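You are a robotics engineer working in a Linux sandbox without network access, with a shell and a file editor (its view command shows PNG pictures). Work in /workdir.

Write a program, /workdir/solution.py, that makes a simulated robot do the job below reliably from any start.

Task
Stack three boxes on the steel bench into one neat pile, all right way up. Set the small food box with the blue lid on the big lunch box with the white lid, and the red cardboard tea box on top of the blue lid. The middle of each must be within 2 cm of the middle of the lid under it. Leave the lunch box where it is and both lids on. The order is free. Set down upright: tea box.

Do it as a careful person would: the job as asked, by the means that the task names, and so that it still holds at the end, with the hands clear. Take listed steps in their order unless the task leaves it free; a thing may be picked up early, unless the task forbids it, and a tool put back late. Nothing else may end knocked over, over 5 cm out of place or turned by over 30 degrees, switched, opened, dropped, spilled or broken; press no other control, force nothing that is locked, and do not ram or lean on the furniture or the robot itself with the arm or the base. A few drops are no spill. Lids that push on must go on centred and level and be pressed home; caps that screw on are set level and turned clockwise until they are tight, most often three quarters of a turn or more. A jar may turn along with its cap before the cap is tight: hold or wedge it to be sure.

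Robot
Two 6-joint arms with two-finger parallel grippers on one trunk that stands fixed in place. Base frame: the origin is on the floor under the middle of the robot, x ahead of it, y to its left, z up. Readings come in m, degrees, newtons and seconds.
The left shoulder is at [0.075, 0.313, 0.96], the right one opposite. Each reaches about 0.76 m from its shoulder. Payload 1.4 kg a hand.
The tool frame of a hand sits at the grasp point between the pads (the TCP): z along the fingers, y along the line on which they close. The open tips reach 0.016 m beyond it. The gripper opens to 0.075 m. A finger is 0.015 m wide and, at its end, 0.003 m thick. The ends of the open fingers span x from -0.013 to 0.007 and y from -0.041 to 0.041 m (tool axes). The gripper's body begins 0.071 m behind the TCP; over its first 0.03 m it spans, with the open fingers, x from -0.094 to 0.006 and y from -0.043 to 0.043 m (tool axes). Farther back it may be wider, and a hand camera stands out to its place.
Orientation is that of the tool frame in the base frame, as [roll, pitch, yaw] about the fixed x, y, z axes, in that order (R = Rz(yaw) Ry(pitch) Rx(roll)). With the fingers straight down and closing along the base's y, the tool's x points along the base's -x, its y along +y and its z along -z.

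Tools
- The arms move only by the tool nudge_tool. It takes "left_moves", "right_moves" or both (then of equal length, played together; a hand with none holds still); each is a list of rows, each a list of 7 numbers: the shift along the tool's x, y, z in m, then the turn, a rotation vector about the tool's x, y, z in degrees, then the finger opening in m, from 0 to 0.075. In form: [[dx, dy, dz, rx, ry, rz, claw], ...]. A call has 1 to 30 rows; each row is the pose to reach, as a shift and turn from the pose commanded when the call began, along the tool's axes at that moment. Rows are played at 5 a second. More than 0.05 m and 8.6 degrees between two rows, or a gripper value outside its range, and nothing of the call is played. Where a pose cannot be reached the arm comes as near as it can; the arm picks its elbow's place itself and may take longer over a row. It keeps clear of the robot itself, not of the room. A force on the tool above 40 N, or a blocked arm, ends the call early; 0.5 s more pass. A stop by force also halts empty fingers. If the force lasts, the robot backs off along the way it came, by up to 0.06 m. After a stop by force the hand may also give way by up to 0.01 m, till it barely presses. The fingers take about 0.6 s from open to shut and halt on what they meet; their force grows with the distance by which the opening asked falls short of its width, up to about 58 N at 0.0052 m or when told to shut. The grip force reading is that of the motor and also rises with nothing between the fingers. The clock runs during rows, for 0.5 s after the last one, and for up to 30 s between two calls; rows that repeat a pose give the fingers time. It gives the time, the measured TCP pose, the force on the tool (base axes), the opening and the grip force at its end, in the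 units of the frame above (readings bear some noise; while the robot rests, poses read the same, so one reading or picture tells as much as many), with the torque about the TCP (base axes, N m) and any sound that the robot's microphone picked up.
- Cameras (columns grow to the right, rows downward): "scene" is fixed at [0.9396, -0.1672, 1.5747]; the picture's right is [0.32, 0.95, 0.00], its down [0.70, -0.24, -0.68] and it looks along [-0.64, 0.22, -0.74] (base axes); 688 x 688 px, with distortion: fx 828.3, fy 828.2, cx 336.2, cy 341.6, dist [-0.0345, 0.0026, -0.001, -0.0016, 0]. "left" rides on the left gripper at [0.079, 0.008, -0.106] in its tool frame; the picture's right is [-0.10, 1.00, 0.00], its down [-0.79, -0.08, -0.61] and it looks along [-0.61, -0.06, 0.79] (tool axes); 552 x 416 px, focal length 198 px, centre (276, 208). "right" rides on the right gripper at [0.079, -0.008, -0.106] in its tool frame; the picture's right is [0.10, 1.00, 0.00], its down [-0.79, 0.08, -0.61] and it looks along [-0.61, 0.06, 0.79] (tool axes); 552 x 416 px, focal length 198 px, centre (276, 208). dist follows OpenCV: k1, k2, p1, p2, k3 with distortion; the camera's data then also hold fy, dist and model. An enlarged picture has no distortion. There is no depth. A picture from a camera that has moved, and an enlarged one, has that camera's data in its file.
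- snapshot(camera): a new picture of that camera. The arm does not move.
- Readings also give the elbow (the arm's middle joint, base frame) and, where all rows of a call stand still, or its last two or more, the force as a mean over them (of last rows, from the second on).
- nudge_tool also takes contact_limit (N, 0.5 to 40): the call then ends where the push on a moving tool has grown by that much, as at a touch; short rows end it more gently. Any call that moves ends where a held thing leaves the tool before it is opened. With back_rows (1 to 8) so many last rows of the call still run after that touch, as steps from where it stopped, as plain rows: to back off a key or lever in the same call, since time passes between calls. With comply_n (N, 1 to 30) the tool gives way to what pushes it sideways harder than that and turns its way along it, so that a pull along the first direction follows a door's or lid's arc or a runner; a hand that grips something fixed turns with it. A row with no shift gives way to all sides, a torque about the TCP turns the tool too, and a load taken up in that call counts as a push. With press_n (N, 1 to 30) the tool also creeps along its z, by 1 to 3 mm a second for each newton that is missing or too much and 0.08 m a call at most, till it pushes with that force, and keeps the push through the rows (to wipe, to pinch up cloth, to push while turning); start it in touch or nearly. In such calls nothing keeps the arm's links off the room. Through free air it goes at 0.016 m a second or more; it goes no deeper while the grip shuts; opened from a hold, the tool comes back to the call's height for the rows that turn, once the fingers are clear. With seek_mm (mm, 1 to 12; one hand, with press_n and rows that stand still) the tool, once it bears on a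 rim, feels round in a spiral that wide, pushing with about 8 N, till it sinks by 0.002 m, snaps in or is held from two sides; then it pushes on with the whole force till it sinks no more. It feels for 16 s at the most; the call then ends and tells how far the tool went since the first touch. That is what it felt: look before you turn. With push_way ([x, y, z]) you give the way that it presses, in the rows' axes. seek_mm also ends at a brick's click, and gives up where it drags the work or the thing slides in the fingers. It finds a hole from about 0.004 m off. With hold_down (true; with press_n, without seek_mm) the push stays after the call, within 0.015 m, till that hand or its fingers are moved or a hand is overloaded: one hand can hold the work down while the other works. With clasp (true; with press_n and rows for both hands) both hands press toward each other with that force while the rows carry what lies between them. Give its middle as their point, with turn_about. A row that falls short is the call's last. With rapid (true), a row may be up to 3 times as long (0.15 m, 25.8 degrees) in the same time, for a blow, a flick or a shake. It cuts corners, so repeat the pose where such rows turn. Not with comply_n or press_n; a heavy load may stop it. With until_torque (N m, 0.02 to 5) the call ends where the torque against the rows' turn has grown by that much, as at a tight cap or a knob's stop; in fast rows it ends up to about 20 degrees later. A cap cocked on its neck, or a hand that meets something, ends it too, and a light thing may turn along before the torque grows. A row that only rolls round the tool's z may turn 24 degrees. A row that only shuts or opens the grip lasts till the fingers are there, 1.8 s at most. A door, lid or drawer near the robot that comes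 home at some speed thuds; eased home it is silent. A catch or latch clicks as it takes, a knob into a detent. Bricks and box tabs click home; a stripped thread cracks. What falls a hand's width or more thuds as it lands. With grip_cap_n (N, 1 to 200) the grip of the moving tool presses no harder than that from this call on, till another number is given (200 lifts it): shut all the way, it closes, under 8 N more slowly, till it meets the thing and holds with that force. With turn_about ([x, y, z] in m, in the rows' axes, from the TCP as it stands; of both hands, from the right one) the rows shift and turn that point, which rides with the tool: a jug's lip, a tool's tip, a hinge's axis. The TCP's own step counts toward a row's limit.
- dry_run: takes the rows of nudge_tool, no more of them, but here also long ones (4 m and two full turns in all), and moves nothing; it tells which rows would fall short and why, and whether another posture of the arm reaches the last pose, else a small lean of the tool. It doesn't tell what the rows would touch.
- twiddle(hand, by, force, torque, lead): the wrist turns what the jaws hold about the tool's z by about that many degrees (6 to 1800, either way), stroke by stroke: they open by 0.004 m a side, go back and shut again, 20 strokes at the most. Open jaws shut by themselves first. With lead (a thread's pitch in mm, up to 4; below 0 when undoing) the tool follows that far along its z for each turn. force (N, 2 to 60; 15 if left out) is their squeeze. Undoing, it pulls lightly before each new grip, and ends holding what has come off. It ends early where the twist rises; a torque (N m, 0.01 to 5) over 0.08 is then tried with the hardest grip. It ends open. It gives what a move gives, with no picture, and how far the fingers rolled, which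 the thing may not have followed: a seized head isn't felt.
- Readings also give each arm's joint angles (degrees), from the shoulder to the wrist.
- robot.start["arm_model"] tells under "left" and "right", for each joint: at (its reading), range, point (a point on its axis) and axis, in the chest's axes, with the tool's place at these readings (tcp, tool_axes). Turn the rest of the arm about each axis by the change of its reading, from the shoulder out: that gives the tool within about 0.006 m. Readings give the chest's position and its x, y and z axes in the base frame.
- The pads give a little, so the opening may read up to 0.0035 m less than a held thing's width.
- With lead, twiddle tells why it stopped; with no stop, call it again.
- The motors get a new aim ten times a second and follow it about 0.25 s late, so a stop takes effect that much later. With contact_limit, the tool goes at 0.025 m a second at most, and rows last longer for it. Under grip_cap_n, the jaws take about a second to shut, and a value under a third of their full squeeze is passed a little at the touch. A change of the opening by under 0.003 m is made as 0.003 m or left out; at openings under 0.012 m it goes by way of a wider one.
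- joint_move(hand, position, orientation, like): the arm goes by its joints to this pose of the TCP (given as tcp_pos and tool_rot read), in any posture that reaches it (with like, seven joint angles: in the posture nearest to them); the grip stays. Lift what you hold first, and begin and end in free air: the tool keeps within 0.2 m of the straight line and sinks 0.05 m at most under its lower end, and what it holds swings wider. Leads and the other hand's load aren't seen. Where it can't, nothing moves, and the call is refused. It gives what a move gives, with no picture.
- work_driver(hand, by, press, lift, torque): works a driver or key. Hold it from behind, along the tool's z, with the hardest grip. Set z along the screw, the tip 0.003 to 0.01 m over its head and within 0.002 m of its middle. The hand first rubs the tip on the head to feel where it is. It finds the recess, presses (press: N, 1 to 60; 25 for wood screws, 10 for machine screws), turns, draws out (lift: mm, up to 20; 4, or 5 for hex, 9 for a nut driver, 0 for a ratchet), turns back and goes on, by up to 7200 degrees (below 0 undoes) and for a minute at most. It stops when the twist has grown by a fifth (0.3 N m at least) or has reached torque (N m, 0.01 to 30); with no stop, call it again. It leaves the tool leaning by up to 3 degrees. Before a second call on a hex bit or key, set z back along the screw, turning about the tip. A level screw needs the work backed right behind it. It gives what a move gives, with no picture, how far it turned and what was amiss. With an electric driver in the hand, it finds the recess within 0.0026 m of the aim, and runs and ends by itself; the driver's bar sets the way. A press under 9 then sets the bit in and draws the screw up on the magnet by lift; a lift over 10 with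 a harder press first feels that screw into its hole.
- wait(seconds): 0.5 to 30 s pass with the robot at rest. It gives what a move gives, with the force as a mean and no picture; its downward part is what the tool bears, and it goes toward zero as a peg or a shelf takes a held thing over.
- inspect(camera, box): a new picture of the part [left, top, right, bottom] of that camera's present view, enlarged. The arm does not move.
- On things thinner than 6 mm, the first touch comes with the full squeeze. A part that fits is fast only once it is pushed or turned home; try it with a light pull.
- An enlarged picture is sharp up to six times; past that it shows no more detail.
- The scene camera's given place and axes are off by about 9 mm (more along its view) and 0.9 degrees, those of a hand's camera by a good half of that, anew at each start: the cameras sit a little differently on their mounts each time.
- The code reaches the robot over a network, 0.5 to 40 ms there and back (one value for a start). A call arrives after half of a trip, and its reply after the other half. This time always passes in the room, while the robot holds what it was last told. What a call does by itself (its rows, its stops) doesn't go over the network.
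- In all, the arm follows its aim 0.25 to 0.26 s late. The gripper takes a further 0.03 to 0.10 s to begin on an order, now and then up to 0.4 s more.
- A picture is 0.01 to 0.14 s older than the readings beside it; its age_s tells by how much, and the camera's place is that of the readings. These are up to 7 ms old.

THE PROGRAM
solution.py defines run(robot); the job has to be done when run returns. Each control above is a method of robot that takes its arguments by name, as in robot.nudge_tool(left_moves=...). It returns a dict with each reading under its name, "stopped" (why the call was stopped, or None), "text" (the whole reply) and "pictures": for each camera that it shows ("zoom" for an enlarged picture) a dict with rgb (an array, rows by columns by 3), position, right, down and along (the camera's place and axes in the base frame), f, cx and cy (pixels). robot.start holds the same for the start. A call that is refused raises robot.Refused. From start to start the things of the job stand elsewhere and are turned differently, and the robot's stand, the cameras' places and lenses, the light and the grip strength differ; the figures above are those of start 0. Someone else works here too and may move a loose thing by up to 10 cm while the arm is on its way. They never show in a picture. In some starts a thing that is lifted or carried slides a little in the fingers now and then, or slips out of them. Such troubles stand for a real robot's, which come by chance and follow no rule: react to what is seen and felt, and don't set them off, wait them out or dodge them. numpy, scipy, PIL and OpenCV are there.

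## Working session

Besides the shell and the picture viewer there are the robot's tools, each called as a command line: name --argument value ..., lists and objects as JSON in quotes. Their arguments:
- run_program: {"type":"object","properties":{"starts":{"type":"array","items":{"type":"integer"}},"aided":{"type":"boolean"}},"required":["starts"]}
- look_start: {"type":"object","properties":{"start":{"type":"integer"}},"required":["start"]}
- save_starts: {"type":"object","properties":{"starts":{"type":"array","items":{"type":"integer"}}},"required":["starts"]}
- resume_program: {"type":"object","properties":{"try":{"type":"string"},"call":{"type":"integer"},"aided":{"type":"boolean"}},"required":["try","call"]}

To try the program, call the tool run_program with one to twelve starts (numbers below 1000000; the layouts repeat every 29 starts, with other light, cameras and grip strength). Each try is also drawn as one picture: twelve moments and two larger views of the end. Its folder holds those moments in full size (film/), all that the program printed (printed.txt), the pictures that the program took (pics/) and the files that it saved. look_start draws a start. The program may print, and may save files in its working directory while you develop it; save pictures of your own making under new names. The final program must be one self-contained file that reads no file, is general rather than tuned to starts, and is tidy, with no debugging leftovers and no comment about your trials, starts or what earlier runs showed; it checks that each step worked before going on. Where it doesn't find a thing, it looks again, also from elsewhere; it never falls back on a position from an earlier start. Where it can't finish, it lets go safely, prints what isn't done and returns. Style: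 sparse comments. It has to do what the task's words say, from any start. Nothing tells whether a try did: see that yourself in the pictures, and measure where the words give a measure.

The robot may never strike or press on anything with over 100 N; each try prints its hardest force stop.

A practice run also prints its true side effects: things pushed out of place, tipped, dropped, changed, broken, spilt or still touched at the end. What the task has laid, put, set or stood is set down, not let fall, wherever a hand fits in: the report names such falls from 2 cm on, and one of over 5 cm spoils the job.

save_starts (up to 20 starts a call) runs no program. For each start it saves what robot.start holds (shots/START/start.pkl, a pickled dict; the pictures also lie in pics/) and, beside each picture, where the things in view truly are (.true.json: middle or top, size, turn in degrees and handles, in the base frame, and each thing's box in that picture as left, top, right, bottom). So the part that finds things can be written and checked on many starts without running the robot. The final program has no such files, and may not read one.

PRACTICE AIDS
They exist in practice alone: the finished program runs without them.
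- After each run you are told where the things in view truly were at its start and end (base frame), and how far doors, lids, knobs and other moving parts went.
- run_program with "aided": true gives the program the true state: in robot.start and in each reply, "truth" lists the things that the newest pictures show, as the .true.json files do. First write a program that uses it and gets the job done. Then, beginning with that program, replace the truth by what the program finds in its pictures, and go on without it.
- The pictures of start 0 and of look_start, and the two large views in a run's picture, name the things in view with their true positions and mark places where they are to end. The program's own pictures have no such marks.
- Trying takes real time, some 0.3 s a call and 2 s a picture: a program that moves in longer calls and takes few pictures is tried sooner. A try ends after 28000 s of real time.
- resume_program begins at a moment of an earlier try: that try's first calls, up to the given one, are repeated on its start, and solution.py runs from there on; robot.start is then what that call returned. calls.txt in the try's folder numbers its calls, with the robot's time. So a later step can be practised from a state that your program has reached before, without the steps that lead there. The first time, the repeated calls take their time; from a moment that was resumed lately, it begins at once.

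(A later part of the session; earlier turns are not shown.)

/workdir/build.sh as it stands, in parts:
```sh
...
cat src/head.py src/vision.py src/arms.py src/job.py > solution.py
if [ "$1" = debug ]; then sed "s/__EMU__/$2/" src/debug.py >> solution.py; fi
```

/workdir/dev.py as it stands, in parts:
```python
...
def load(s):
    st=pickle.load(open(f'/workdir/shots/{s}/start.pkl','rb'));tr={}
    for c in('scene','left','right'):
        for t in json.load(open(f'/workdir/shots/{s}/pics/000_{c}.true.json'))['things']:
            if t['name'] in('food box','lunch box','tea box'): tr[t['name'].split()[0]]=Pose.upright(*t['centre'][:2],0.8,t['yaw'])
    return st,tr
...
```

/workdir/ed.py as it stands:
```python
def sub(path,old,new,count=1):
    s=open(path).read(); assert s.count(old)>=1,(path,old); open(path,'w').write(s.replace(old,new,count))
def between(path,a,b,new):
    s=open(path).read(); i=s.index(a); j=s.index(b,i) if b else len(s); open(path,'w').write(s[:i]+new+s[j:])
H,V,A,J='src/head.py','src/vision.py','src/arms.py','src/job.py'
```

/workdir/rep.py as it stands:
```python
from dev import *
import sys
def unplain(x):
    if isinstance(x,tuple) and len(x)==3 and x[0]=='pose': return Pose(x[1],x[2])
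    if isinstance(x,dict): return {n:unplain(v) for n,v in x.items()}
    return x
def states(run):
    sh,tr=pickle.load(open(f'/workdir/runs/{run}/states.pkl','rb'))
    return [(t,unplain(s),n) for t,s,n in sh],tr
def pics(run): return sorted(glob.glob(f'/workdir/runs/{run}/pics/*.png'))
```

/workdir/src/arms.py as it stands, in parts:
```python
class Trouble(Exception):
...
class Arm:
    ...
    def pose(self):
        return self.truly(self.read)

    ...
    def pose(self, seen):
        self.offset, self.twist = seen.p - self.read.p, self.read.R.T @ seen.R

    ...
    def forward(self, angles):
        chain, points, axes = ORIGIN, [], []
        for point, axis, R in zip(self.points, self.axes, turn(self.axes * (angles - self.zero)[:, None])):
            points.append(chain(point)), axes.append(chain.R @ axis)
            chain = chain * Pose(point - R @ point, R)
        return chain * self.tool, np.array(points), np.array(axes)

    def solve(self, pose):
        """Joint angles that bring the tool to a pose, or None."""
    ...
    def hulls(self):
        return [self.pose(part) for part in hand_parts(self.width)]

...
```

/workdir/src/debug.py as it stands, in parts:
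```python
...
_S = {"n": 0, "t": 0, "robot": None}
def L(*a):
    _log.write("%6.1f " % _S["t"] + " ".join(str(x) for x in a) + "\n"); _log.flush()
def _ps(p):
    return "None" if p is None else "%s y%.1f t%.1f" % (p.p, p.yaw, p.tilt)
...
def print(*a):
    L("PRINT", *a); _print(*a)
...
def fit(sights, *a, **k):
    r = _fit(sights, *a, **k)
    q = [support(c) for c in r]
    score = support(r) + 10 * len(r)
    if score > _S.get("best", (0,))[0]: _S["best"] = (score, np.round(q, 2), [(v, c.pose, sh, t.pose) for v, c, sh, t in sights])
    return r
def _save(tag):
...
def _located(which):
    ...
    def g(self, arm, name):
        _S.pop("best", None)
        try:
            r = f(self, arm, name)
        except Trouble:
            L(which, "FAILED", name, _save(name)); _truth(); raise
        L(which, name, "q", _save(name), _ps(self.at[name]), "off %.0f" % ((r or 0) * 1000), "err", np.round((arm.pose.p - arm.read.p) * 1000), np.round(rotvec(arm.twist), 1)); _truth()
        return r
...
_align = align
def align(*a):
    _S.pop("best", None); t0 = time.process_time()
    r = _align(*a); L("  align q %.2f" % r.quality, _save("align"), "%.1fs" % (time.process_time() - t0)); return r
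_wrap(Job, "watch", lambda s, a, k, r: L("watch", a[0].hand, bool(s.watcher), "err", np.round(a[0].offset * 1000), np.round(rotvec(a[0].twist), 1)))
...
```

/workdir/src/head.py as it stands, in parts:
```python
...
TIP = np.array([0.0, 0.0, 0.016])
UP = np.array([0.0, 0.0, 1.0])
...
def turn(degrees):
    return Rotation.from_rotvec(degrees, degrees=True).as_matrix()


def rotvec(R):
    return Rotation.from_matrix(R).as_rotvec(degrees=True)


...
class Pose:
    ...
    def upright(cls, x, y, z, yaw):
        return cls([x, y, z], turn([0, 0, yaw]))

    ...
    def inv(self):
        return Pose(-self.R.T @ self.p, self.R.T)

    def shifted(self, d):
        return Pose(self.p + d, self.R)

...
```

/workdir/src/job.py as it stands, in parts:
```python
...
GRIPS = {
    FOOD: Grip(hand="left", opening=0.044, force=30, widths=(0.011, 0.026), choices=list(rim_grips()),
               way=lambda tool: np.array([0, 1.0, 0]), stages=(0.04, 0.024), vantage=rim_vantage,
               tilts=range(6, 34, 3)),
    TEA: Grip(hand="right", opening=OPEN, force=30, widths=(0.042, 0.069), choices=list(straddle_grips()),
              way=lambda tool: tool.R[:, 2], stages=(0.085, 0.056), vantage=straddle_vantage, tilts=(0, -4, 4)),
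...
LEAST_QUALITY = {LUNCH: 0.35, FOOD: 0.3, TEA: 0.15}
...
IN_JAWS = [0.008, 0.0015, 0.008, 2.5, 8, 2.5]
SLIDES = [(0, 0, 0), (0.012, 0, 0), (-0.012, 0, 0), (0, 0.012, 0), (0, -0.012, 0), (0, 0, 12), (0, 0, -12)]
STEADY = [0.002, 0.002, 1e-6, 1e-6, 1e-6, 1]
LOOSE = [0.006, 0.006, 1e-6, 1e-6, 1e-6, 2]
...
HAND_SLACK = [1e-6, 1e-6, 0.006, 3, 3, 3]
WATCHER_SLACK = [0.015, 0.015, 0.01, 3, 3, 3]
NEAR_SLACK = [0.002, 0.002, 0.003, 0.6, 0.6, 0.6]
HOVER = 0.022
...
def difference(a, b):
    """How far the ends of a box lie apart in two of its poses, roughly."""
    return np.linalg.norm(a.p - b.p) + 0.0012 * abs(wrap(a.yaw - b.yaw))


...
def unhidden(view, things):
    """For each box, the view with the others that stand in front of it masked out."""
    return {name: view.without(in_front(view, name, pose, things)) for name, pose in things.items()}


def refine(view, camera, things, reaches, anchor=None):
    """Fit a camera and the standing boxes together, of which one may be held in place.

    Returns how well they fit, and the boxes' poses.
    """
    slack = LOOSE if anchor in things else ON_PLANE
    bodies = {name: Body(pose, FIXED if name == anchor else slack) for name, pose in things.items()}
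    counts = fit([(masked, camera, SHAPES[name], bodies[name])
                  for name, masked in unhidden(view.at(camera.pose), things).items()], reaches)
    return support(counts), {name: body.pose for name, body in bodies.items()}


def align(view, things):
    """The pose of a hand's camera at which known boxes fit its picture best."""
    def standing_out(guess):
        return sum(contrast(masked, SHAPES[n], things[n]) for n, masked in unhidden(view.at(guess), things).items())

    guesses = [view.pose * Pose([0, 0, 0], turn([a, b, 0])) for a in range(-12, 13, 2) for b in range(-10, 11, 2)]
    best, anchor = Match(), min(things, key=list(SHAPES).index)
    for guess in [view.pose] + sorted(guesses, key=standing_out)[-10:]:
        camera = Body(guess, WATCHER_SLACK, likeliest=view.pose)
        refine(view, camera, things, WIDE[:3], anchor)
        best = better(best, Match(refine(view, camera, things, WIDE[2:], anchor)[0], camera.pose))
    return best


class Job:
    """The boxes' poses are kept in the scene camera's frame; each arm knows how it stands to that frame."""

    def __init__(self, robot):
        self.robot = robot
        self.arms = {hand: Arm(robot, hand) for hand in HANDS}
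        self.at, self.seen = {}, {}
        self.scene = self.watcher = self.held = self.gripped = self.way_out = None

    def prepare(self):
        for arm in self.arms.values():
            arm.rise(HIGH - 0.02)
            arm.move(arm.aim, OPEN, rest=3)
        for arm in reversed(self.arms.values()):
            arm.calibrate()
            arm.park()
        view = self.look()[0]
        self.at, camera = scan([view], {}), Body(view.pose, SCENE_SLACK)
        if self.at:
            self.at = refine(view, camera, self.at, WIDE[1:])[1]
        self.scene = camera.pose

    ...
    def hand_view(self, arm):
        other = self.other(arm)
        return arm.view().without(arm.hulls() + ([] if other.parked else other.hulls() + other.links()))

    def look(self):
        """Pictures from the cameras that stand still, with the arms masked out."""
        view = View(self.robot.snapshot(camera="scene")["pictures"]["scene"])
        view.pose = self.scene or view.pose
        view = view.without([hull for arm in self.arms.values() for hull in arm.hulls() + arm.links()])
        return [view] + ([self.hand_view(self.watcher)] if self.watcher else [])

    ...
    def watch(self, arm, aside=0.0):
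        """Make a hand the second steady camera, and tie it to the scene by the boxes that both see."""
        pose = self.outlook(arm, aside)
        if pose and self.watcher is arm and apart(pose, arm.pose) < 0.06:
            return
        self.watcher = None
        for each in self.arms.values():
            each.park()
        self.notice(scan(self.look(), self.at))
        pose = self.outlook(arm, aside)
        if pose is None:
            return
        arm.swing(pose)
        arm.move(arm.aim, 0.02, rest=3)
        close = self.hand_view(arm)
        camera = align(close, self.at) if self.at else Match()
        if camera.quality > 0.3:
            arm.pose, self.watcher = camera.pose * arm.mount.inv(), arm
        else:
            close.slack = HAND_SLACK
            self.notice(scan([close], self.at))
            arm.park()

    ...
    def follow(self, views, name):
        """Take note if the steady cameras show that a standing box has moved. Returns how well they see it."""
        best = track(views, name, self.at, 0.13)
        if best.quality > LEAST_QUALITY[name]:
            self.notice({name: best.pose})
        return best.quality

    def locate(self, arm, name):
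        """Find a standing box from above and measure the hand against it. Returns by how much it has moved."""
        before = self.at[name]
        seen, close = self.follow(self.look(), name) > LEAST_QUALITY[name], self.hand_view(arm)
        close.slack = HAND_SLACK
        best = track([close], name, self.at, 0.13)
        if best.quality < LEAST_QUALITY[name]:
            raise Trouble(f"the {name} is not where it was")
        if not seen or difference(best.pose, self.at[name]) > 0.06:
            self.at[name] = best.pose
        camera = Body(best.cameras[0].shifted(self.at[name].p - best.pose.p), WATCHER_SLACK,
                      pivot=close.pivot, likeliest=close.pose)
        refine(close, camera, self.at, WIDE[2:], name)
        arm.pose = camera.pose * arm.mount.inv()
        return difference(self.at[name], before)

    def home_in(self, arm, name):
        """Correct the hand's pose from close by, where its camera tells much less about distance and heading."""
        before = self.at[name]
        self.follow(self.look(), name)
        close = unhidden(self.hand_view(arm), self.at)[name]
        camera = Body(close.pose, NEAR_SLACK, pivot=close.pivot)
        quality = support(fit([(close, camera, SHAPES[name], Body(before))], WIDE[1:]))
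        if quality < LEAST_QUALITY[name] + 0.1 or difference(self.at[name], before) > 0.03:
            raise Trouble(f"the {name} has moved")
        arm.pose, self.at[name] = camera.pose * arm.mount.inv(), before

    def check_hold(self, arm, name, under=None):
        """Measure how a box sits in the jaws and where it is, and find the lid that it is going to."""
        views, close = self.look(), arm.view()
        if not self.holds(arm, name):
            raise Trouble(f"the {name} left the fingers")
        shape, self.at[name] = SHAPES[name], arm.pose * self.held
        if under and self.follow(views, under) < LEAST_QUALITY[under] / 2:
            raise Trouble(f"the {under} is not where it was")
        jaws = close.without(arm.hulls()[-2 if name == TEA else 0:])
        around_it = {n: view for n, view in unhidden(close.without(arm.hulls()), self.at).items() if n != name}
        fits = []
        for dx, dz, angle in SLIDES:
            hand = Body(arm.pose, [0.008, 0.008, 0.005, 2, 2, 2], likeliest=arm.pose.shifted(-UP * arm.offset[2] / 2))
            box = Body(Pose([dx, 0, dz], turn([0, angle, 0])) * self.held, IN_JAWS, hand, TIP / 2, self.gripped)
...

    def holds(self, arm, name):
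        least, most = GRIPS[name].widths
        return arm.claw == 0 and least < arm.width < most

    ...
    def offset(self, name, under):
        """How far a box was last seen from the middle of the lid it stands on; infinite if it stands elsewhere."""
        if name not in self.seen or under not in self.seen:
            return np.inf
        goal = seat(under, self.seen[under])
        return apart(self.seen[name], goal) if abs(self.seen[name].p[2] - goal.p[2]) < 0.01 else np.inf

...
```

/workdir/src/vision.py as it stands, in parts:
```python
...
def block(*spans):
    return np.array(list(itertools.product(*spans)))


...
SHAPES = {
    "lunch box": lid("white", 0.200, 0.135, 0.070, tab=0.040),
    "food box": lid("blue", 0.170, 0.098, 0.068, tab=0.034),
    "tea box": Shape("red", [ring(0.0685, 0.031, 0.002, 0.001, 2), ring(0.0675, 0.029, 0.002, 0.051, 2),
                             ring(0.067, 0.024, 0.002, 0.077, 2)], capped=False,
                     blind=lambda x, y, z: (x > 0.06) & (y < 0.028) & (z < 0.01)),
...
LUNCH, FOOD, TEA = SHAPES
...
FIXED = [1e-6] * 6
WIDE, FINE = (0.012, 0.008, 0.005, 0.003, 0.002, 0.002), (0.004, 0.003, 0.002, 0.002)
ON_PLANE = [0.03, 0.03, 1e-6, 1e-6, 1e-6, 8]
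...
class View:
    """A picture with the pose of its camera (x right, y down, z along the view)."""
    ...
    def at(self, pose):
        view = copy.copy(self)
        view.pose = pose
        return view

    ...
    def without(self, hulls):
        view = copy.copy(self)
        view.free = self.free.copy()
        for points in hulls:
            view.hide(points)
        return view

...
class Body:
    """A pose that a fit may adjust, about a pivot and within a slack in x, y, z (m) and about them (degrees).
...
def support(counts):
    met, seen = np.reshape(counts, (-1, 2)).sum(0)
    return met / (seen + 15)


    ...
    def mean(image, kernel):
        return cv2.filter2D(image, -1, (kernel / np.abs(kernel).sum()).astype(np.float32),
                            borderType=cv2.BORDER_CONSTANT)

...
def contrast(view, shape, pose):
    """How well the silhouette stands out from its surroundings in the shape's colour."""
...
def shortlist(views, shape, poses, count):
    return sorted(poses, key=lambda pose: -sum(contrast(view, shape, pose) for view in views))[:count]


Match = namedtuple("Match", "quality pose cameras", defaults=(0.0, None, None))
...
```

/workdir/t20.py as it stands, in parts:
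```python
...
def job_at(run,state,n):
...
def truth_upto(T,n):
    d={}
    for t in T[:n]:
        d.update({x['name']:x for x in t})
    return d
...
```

View /workdir/v/a.jpg

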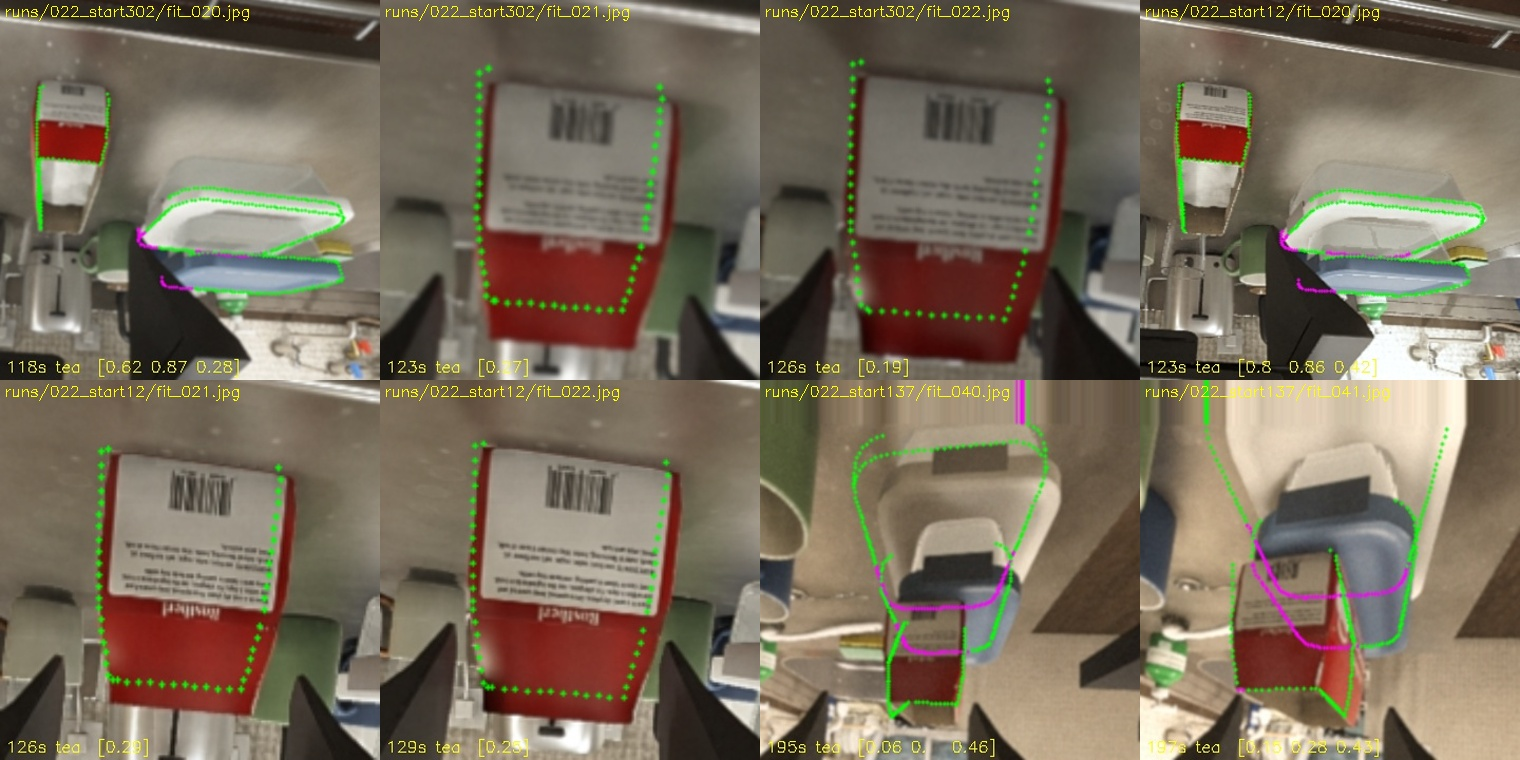

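```bash
cd /workdir; export OMP_NUM_THREADS=1 OPENBLAS_NUM_THREADS=1; cat > t27.py <<'EOF'
"""true hand poses from hand pictures and true box poses"""
from t20 import *
def base_pose(x):
    z={LUNCH:0.831,FOOD:0.830,TEA:0.839}[x['name']]
    return Pose.upright(x['centre'][0],x['centre'][1],0.8+x['centre'][2]-z,x['yaw'])
out=[]
for run in sys.argv[2:]:
    S,T=states(run);job=job_at(run,S[-1][1],0);P=list(job.robot.files)
    mounts={h:a.mount for h,a in job.arms.items()};last={}
    holds={n+(2 if s['watcher'] else 1) for t,s,n in S if t=='hold'}
    holding={n+k for t,s,n in S if t=='hold' for k in range(3)}
    first=[i for i,f in enumerate(P) if 'scene' in f][0]
    for i,f in enumerate(P):
        if i<first or 'scene' in f or i in holding: continue
        hand='left' if 'left' in f else 'right';arm=job.arms[hand]
        v=View(pic(f));given=v.pose
        st=json.load(open(f'/workdir/runs/{run}/pics/000_{hand}.json'))
        # read pose: the given mount is the same nominal one at every start
        arm.read=given*arm.given_mount.inv()
        if hand in last and np.linalg.norm(last[hand][0].p-arm.read.p)<0.01: continue
        t=truth_upto(T,i+1);things={n:base_pose(x) for n,x in t.items() if x['tilt']<2}
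        arm.offset,arm.twist=np.zeros(3),np.eye(3);q=arm.solve(arm.read)
        if q is None or not things: continue
        outl=arm.read.p[2]>1.0 and arm.read.p[0]<0.42 and abs(180-arm.read.tilt-28)<6
        arm.width=0.02 if outl else GRIPS[FOOD if hand=='left' else TEA].opening
        v.pose=arm.read*mounts[hand];v=v.without(arm.hulls());nominal=v.pose
        def so(g): return sum(contrast(m,SHAPES[n],things[n]) for n,m in unhidden(v.at(g),things).items())
        guesses=[nominal*Pose([0,0,0],turn([a,b,0])) for a in range(-16,17,2) for b in range(-14,15,2)]
        best=(0,None,None)
        for g in sorted(guesses,key=so)[-8:]+([arm.read*last[hand][1]*mounts[hand]] if hand in last else []):
            cam=Body(g,[0.02]*3+[4]*3,likeliest=nominal)
            for reaches in (WIDE,WIDE[1:]):
                c=fit([(m,cam,SHAPES[n],Body(things[n],[.0005,.0005,1e-6,1e-6,1e-6,.4])) for n,m in unhidden(v.at(cam.pose),things).items()],reaches)
            if support(c)>best[0]: best=(support(c),cam.pose,c)
        if best[1] is None: continue
        true=best[1]*mounts[hand].inv();last[hand]=(arm.read,arm.read.inv()*true)
        e=np.r_[(true.p-arm.read.p)*1000,rotvec(true.R@arm.read.R.T)]
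        tool,pts,axes=arm.forward(q)
        out.append(dict(run=run,hand=hand,q=q,e=e,qual=best[0],met=best[2][:,0],J=np.vstack([np.cross(axes,tool.p-pts).T*1000*np.pi/180,axes.T]),R=arm.read.R,p=arm.read.p,pts=pts,axes=axes))
        print(run,hand[0],os.path.basename(f)[:3],np.round(q).astype(int),'q%.2f'%best[0],np.round(best[2][:,0]).astype(int),np.round(e[:3]).astype(int),np.round(e[3:],1),flush=True)
pickle.dump(out,open(sys.argv[1],'wb'))
EOF
(python t27.py /tmp/e1.pkl 022_start29 022_start12 021_start21 021_start1003 020_start23 020_start25 020_start27 > /tmp/a.txt & python t27.py /tmp/e2.pkl 022_start137 022_start302 021_start250 021_start4571 020_start28 020_start30 020_start31 > /tmp/b.txt; wait); grep "start29 r" /tmp/a.txt | cut -c13-;  grep "start12 " /tmp/a.txt | cut -c13- | head -16
```

```text
r 020 [ 27  -1  84  71 102  23] q0.63 [ 72  45 237] [-11  12   9] [ 2.9 -4.4 -0.6]
r 134 [ 22  10  98  46 102  18] q0.54 [ 57  52 114] [-8  7  8] [ 3.1 -4.9 -1. ]
r 138 [ 27   3 140 -10 114  16] q0.66 [ 22  66 147] [-4  5 10] [ 4.2 -4.7  0.9]
r 145 [ 25  10 137 -17 112  15] q0.67 [26 64 78] [-3  6 11] [ 4.1 -3.1  1.5]
r 183 [ 28   8  74  78 102  26] q0.80 [ 47  96 157] [-2  7  1] [ 4.1 -3.9  0.2]
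r 195 [ 13  31  55  78  51 -71] q0.62 [ 7 60 79] [-1 -1  3] [ 3.2 -4.  -0.7]
r 199 [ 17  36  52  77  46 -64] q0.52 [ 2 65 14] [-1  4  3] [ 1.3 -3.6 -0.2]
r 206 [ 20  37  55  71  46 -61] q0.52 [ 5 64  7] [-4  6  3] [ 1.4 -3.4  0.2]
r 238 [26  5 78 74 99 24] q0.81 [ 47  98 150] [-5  6  4] [ 3.8 -4.4  0.3]
r 020 [ 29  20  62  72 102  23] q0.88 [115  85 236] [-11  -8  -2] [-2.9  3.6  4.3]
l 027 [-21   5 148 -45  40  76] q0.91 [115   0  86] [-15   5  15] [-2.6 -1.2 -1.3]
l 033 [-17  39 147 -76  46  75] q0.76 [95  0 60] [-6 -3 15] [-2.8 -2.4 -0.9]
l 037 [-16  41 143 -75  47  75] q0.82 [98  0 59] [-8 -2 16] [-2.7 -2.2 -0.3]
l 079 [ 24   0 131 -26  86  86] q0.63 [ 0 81] [26 -1 12] [-3.4 -4.1  0.9]
l 085 [ 24  24 141 -60  85  85] q0.79 [  0 132] [-8 -6 10] [-3.6 -2.6 -0.2]
l 092 [ 23  26 137 -56  85  85] q0.73 [  0 120] [-10  -5  11] [-3.4 -2.5 -0.4]
l 135 [ 24  11  73  70 107  23] q0.82 [115  70 147] [-5 -6  4] [-4.9 -2.4  2. ]
r 141 [ 24  -1 113  34 103  24] q0.76 [104  53 163] [-10  -6 -10] [-2.9  2.1  4.4]
r 145 [ 30  -3 150 -25 116  21] q0.92 [ 85  67 204] [  1  -8 -18] [-5.1  1.   3.4]
r 151 [ 28   5 147 -31 114  19] q0.90 [ 78  55 199] [  3  -7 -16] [-5.   1.8  4.1]
r 162 [ 29  18  66  68 103  27] q0.82 [110  79 159] [-11  -9  -5] [-2.8  3.4  4.5]
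l 169 [ 23  11  71  75 105  21] q0.87 [116  84 161] [-5 -5  4] [-4.9 -2.4  2.2]
r 174 [ 24   0 112  35 104  26] q0.76 [105  52 171] [-11  -6 -10] [-2.9  2.2  4.4]
r 178 [ 30  -3 150 -25 117  21] q0.93 [ 88  66 207] [  1  -8 -18] [-5.3  1.1  3.5]
r 183 [ 28   5 147 -30 115  20] q0.92 [ 79  56 201] [  2  -6 -16] [-5.   1.7  4.1]
```

```bash
cd /workdir; export OMP_NUM_THREADS=1 OPENBLAS_NUM_THREADS=1; cat > t28.py <<'EOF'
import pickle,numpy as np,itertools
np.set_printoptions(precision=1,suppress=True,linewidth=150)
D=[d for f in('/tmp/e1.pkl','/tmp/e2.pkl') for d in pickle.load(open(f,'rb')) if d['qual']>0.55 and d['met'].sum()>170]
G={}
for d in D: G.setdefault((d['run'],d['hand']),[]).append(d)
def ev(pred,show=False):
    R=[]
    for g in G.values():
        for i in range(1,len(g)):
            if np.abs(g[i]['q']-g[i-1]['q']).max()>15: R.append(g[i]['e']-pred(g[:i],g[i]))
    R=np.array(R);return len(R),np.sqrt((R**2).mean(0)),'pos %.1f rot %.2f'%(np.sqrt((R[:,:3]**2).sum(1).mean()),np.sqrt((R[:,3:]**2).sum(1).mean())),np.abs(R).max(0)
print('zero',*ev(lambda h,d:0))
print('base',*ev(lambda h,d:h[-1]['e']))
print('tool',*ev(lambda h,d:np.r_[h[-1]['e'][:3],d['R']@h[-1]['R'].T@h[-1]['e'][3:]]))
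def gp(sj,sb,n):
    def pred(h,d):
        P=np.diag(np.r_[sj,[sb]*3,[0.3]*3]**2);H=lambda d:np.hstack([d['J'],np.eye(6)])
        A=np.vstack([H(x) for x in h]);y=np.concatenate([x['e'] for x in h])
        N=np.diag(np.tile(np.r_[[n]*3,[n/4]*3]**2,len(h)))
        return H(d)@P@A.T@np.linalg.solve(A@P@A.T+N,y)
    return pred
for sj in ([1]*6,[.5,.5,.7,2,2,2],[1,1,1,3,3,3]):
  for sb in (2,5):
    for n in (2,4): print(sj,sb,n,*ev(gp(np.array(sj),sb,n)))
# joint errors by inversion
for k,g in list(G.items())[:6]:
    print(k)
    for d in g[:7]: print('  ',np.round(d['q']).astype(int),np.linalg.solve(d['J'],d['e']))
EOF
python t28.py
```

```text
zero 91 [ 8.2  5.8 11.1  2.9  2.5  2.5] pos 15.0 rot 4.52 [24.7 15.2 22.6  5.3  7.   4.5]
base 91 [9.4 4.3 6.5 1.6 1.6 1. ] pos 12.2 rot 2.44 [31.2 11.9 15.3  4.9  4.2  3.7]
tool 91 [9.4 4.3 6.5 1.  1.6 1.2] pos 12.2 rot 2.25 [31.2 11.9 15.3  4.8  4.4  5.8]
[1, 1, 1, 1, 1, 1] 2 2 91 [6.  4.2 3.8 0.7 1.  0.6] pos 8.2 rot 1.35 [22.1 11.4 12.2  3.4  2.6  1.6]
[1, 1, 1, 1, 1, 1] 2 4 91 [6.6 3.9 3.8 0.9 1.1 0.7] pos 8.6 rot 1.60 [22.7 11.5 11.6  4.   2.9  2.1]
[1, 1, 1, 1, 1, 1] 5 2 91 [6.4 3.8 3.6 0.8 1.  0.6] pos 8.2 rot 1.40 [21.5 11.7  8.3  3.7  2.5  1.7]
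[1, 1, 1, 1, 1, 1] 5 4 91 [6.7 3.7 3.7 1.  1.1 0.7] pos 8.5 rot 1.62 [22.8 10.1  8.4  4.2  2.9  1.9]
[0.5, 0.5, 0.7, 2, 2, 2] 2 2 91 [5.8 3.6 3.7 0.6 1.  0.6] pos 7.8 rot 1.31 [23.7 10.5 13.2  2.9  2.6  1.6]
[0.5, 0.5, 0.7, 2, 2, 2] 2 4 91 [6.4 3.3 3.9 0.7 1.1 0.6] pos 8.2 rot 1.42 [24.  11.4 13.7  3.3  3.   1.6]
[0.5, 0.5, 0.7, 2, 2, 2] 5 2 91 [5.8 3.6 3.5 0.6 1.  0.6] pos 7.6 rot 1.32 [24.5 10.1  9.6  2.9  2.5  1.7]
[0.5, 0.5, 0.7, 2, 2, 2] 5 4 91 [5.9 3.3 3.6 0.7 1.  0.6] pos 7.7 rot 1.39 [25.   9.7 10.6  3.3  2.7  1.7]
[1, 1, 1, 3, 3, 3] 2 2 91 [5.7 4.1 3.9 0.6 1.  0.6] pos 8.1 rot 1.32 [22.3 12.1 14.2  2.8  2.5  1.7]
[1, 1, 1, 3, 3, 3] 2 4 91 [6.1 3.7 4.  0.6 1.  0.6] pos 8.2 rot 1.36 [23.1 10.4 15.   3.   2.8  1.7]
[1, 1, 1, 3, 3, 3] 5 2 91 [5.6 3.8 3.6 0.6 1.  0.6] pos 7.7 rot 1.33 [22.5 12.9 10.3  2.9  2.5  1.8]
[1, 1, 1, 3, 3, 3] 5 4 91 [5.8 3.6 3.6 0.6 1.  0.6] pos 7.7 rot 1.34 [23.9  9.8 11.7  3.1  2.6  1.7]
('022_start29', 'right')
   [ 27  -1  84  71 102  23] [ 2.9 -5.   4.  -3.6  1.   3.5]
   [ 27   3 140 -10 114  16] [ 0.2 -3.8  5.2 -7.1 -1.6  0.7]
   [ 28   8  74  78 102  26] [ 0.4 -5.1  6.5 -6.6 -1.6  0.8]
   [26  5 78 74 99 24] [ 0.5 -5.8  6.6 -6.4 -1.2  0.8]
('022_start29', 'left')
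   [ -7 -19 163 -34  55  78] [-0.7 -0.8 -0.5  2.2 -1.3 -3.2]
   [-11  30 162 -80  47  76] [ 1.6  0.9 -1.5 -0.6  0.9 -1.9]
   [ 46  -5 142 -35 110  97] [ 3.5 -6.5  1.9  4.9  4.1 -4.8]
   [ 44  20 148 -64 108  97] [-0.3 -2.6  2.2  1.4 -1.6 -3.7]
   [ 42  21 145 -64 106  97] [-0.3 -1.3  1.4  0.7 -1.1 -4. ]
   [ 28   5  79  68 100  23] [ 1.  -1.1  0.9  0.3  0.6 -2.2]
('022_start12', 'right')
   [ 29  20  62  72 102  23] [-0.4  1.1 -2.1  4.6 -1.4 -4.6]
   [ 24  -1 113  34 103  24] [-0.2 -0.4  1.8  0.5 -1.  -5. ]
   [ 30  -3 150 -25 116  21] [-1.4  3.4  1.6 -4.3 -2.  -6.6]
   [ 28   5 147 -31 114  19] [-1.7  3.3 -0.1 -2.1 -3.1 -6.7]
   [ 29  18  66  68 103  27] [-0.7  0.3 -0.6  3.5 -1.9 -5. ]
   [ 24   0 112  35 104  26] [-0.1 -0.4  1.7  0.7 -1.  -4.9]
   [ 30  -3 150 -25 117  21] [-1.3  3.3  1.6 -4.4 -2.  -6.7]
('022_start12', 'left')
   [-21   5 148 -45  40  76] [-2.8 -2.9  1.8 -0.9 -4.8  2.2]
   [ 24  11  73  70 107  23] [-0.2 -3.9  4.4 -3.7 -2.4  3.3]
   [ 23  11  71  75 105  21] [-0.5 -4.   4.4 -3.8 -2.6  3.1]
('021_start21', 'right')
   [32 -2 87 68 97 14] [ 1.  -1.4  2.6 -1.9  0.7  0.7]
   [ 31 -10 132   5 118  19] [ 2.2 -1.7  1.4  0.8  2.9  1.4]
   [ 32   1 145 -19 118  20] [ 0.6 -0.   3.4 -6.7  1.1 -2. ]
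   [ 29   7 142 -22 116  18] [ 0.7 -0.1  2.7 -5.4  0.9 -1.3]
   [29  3 81 68 95 11] [ 0.8 -1.1  1.6 -1.1  0.7  0.2]
('021_start21', 'left')
   [-18 -10 161 -39  35  72] [ 1.   5.  -1.2 -2.2  1.6  5.4]
   [-16  31 158 -77  31  66] [ 1.9  2.1 -3.5  2.3  2.5  6.1]
   [-14  36 158 -86  38  69] [ 1.5  0.9 -3.2  4.   2.2  5.2]
   [31  3 81 68 94 10] [-0.3 -0.4  1.6  0.7  1.1  3.6]
```

```bash
cd /workdir; export OMP_NUM_THREADS=1 OPENBLAS_NUM_THREADS=1; python - <<'EOF'
from ed import *
between(J,"def refine(view","class Job:",'''def refine(view, camera, things, reaches, anchor=None):
    """Fit a camera and the standing boxes together, of which one may be held in place.

    Returns the boxes' poses and the counts of their outlines.
    """
    slack = LOOSE if anchor in things else ON_PLANE
    bodies = {name: Body(pose, FIXED if name == anchor else slack) for name, pose in things.items()}
    counts = fit([(masked, camera, SHAPES[name], bodies[name])
                  for name, masked in unhidden(view.at(camera.pose), things).items()], reaches)
    return {name: body.pose for name, body in bodies.items()}, counts


def align(view, things, anchor, slack, span=12):
    """The pose of a hand's camera at which known boxes fit its picture best, or None; and how well the anchor fits."""
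    def standing_out(guess):
        return sum(contrast(masked, SHAPES[n], things[n]) for n, masked in unhidden(view.at(guess), things).items())

    angles = itertools.product(range(-span, span + 1, 2), repeat=2)
    guesses = [view.pose * Pose([0, 0, 0], turn([a, b, 0])) for a, b in angles]
    least, best = 0.3, (None, 0.0)
    for guess in [view.pose] + sorted(guesses, key=standing_out)[-10:]:
        camera = Body(guess, slack, pivot=view.pivot, likeliest=view.pose)
        refine(view, camera, things, WIDE[:3], anchor)
        counts = refine(view, camera, things, WIDE[2:], anchor)[1]
        if support(counts) > least:
            least, best = support(counts), (camera.pose, support(counts[list(things).index(anchor)]))
    return best


''')
sub(J,"self.at = refine(view, camera, self.at, WIDE[1:])[1]","self.at = refine(view, camera, self.at, WIDE[1:])[0]")
sub(J,'''        camera = align(close, self.at) if self.at else Match()
        if camera.quality > 0.3:
            arm.pose, self.watcher = camera.pose * arm.mount.inv(), arm
''','''        camera = self.at and align(close, self.at, min(self.at, key=list(SHAPES).index), FAR_SLACK)[0]
        if camera:
            arm.pose, self.watcher = camera * arm.mount.inv(), arm
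''')
sub(J,"WATCHER_SLACK = [0.015, 0.015, 0.01, 3, 3, 3]\nNEAR_SLACK = [0.002, 0.002, 0.003, 0.6, 0.6, 0.6]","FAR_SLACK = [0.015, 0.015, 0.01, 3, 3, 3]\nNEAR_SLACK = [0.003, 0.003, 0.004, 0.8, 0.8, 0.8]\nHOLDING_SLACK = [0.010, 0.010, 0.006, 3, 3, 3]")
between(J,"    def locate(self","    def holds(",'''    def locate(self, arm, name):
        """Measure the hand against the boxes from above. Returns by how much the named one has moved."""
        before = self.at[name]
        self.follow(self.look(), name)
        close = self.hand_view(arm)
        camera = align(close, self.at, name, FAR_SLACK)[0] or close.pose
        arm.pose = camera * arm.mount.inv()
        if self.follow([close.at(camera)], name) < LEAST_QUALITY[name] and difference(self.at[name], before) < 0.02:
            raise Trouble(f"the {name} is not where it was")
        return difference(self.at[name], before)

    def home_in(self, arm, name):
        """Correct the hand's pose from close by, where its camera tells less about distance and heading."""
        camera, quality = align(self.hand_view(arm), self.at, name, NEAR_SLACK, span=6)
        if quality < LEAST_QUALITY[name] + 0.1:
            raise Trouble(f"the {name} has moved")
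        arm.pose = camera * arm.mount.inv()

    def check_hold(self, arm, name, under=None):
        """Measure how a box sits in the jaws and where it is, and find the lid that it is going to."""
        views, close = self.look(), arm.view()
        if not self.holds(arm, name):
            raise Trouble(f"the {name} left the fingers")
        shape, self.at[name] = SHAPES[name], arm.pose * self.held
        if under and self.follow(views, under) < LEAST_QUALITY[under] / 2:
            raise Trouble(f"the {under} is not where it was")
        jaws = close.without(arm.hulls()[-2 if name == TEA else 0:])
        standing = {n: view for n, view in unhidden(close.without(arm.hulls()), self.at).items() if n != name}
        places = shortlist(views, shape, [self.at[name].shifted(d) for d in STRAYS], 4)
        guesses = [(arm.pose, Pose([dx, 0, dz], turn([0, angle, 0])) * self.held) for dx, dz, angle in SLIDES]
        fits = []
        for tool, held in guesses + [(place * self.held.inv(), self.held) for place in places]:
            hand = Body(tool, HOLDING_SLACK, likeliest=arm.pose.shifted(-UP * arm.offset[2] / 2))
            box, eye = Body(held, IN_JAWS, hand, TIP / 2, self.gripped), Body(arm.mount, FIXED, hand)
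            counts = fit([(jaws, eye, shape, box)] + [(view, view.camera(), shape, box) for view in views]
                         + [(view, eye, SHAPES[n], Body(self.at[n], STEADY if n == under else LOOSE))
                            for n, view in standing.items()])
            fits.append((support(counts) * (1 if fits else 1.05), support(counts[1:]), hand.pose, box.local))
        quality, confirmed, hand, held = max(fits, key=lambda result: result[0])
        if under and confirmed < 0.2:
            raise Trouble(f"the {name} is not to be seen over its place")
        if quality > 0.3:
            arm.pose, self.held = hand, held
        self.at[name] = arm.pose * self.held

''')
sub(J,"STEADY = [","STRAYS = block(*[np.arange(-3, 4) * 0.012] * 3)\nSTEADY = [")
sub('src/debug.py','''def align(*a):
    _S.pop("best", None); t0 = time.process_time()
    r = _align(*a); L("  align q %.2f" % r.quality, _save("align"), "%.1fs" % (time.process_time() - t0)); return r''','''def align(*a, **k):
    _S.pop("best", None); t0 = time.process_time()
    r = _align(*a, **k); L("  align", bool(r[0]), "own %.2f" % r[1], _save("align"), "%.1fs" % (time.process_time() - t0)); return r''')
sub('src/debug.py','"q", _save(name), _ps(self.at[name])','_ps(self.at[name])')
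EOF
(python t20.py tea 017 018 019 020 021 022 > /tmp/a.txt &  python t20.py food 017 018 019 020 021 022 > /tmp/b.txt; wait); grep "29\|137\|mean\|017 11\|019 20\|the" /tmp/a.txt /tmp/b.txt | cut -c1-200
```

```text
/tmp/a.txt:017 11 [-1 -2  2] t6/6 [ 0 -2  3] t2/1
/tmp/a.txt:018 14 the tea box left the the tea box left the [ 0 -2  4] t9/11 [-1 -1  3] t2/3 [-1 -1  3] t5/6
/tmp/a.txt:019 20 [ 0 -2  9] t10/7 [ 1 -3  6] t3/0
/tmp/a.txt:020 29 [  7 -13  14] t6/10 [  8 -10  14] t6/7
/tmp/a.txt:021 137 [-1  0  5] t3/3 [-2 -4  4] t2/2
/tmp/a.txt:021 29 [ 2 -8  1] t8/10 [ 1 -7  0] t8/7
/tmp/a.txt:022 137 [-2  7  7] t3/1 [-1  3  6] t1/3 [-1  4  8] t1/3
/tmp/a.txt:022 29 [ 3 -6  0] t7/8 [ 3 -8  1] t2/2 [ 4 -1  3] t3/1
/tmp/a.txt:mean [ 0.2966 -1.9904  4.4067  0.2271] sd [1.887  2.3328 3.479  1.2953] max [ 8.3175 10.2119 20.9958  2.7565] xy rms 3.61281619160415
/tmp/b.txt:017 11 [-1  0 -2] t14/14 [ 0  0 -2] t13/13 [-1  0 -2] t12/12 [-1  0 -2] t8/8
/tmp/b.txt:019 20 [ 1 -2 -3] t9/9
/tmp/b.txt:020 29 [ 0  4 -1] t10/9 [ 0  2 -1] t10/8
/tmp/b.txt:021 137 [11 -5 -5] t11/10 [ 9 -5 -5] t12/12 [10 -5 -6] t9/8
/tmp/b.txt:021 29 [ 0  3 -1] t9/9 [0 2 0] t10/8
/tmp/b.txt:022 137 [ 3 -3 -4] t10/10 [ 2 -1 -3] t8/9 [ 3 -2 -4] t9/9 [ 3 -2 -5] t11/11
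/tmp/b.txt:022 29 [ 0  4 -2] t9/9 [ 0  3 -2] t11/9 [ 0  3 -2] t9/8
/tmp/b.txt:mean [-0.2623 -0.2508 -1.7646  0.1634] sd [2.0619 1.7681 1.5727 0.7553] max [10.2023  4.6984  5.6727  1.9882] xy rms 2.740313328378882
```

```bash
cd /workdir && ls && wc -l src/*.py && cat build.sh
```

```text
base.py
build.sh
dev.py
ed.py
exp.py
kin.py
lg
log.txt
mont.py
pics
rep.py
runs
shots
show_truth.py
sm
solution.py
src
start0
t1.py
t10.py
t11.py
t12.py
t13.py
t14.py
t15.py
t16.py
t17.py
t18.py
t19.py
t2.py
t20.py
t21.py
t22.py
t23.py
t24.py
t25.py
t26.py
t27.py
t28.py
t3.py
t3b.py
t4.py
t5.py
t6.py
t7.py
t8.py
t9.py
v
  213 src/arms.py
  153 src/debug.py
   70 src/head.py
  494 src/job.py
  397 src/vision.py
 1327 total
#!/bin/bash
cd /workdir
cat src/head.py src/vision.py src/arms.py src/job.py > solution.py
if [ "$1" = debug ]; then sed "s/__EMU__/$2/" src/debug.py >> solution.py; fi
```

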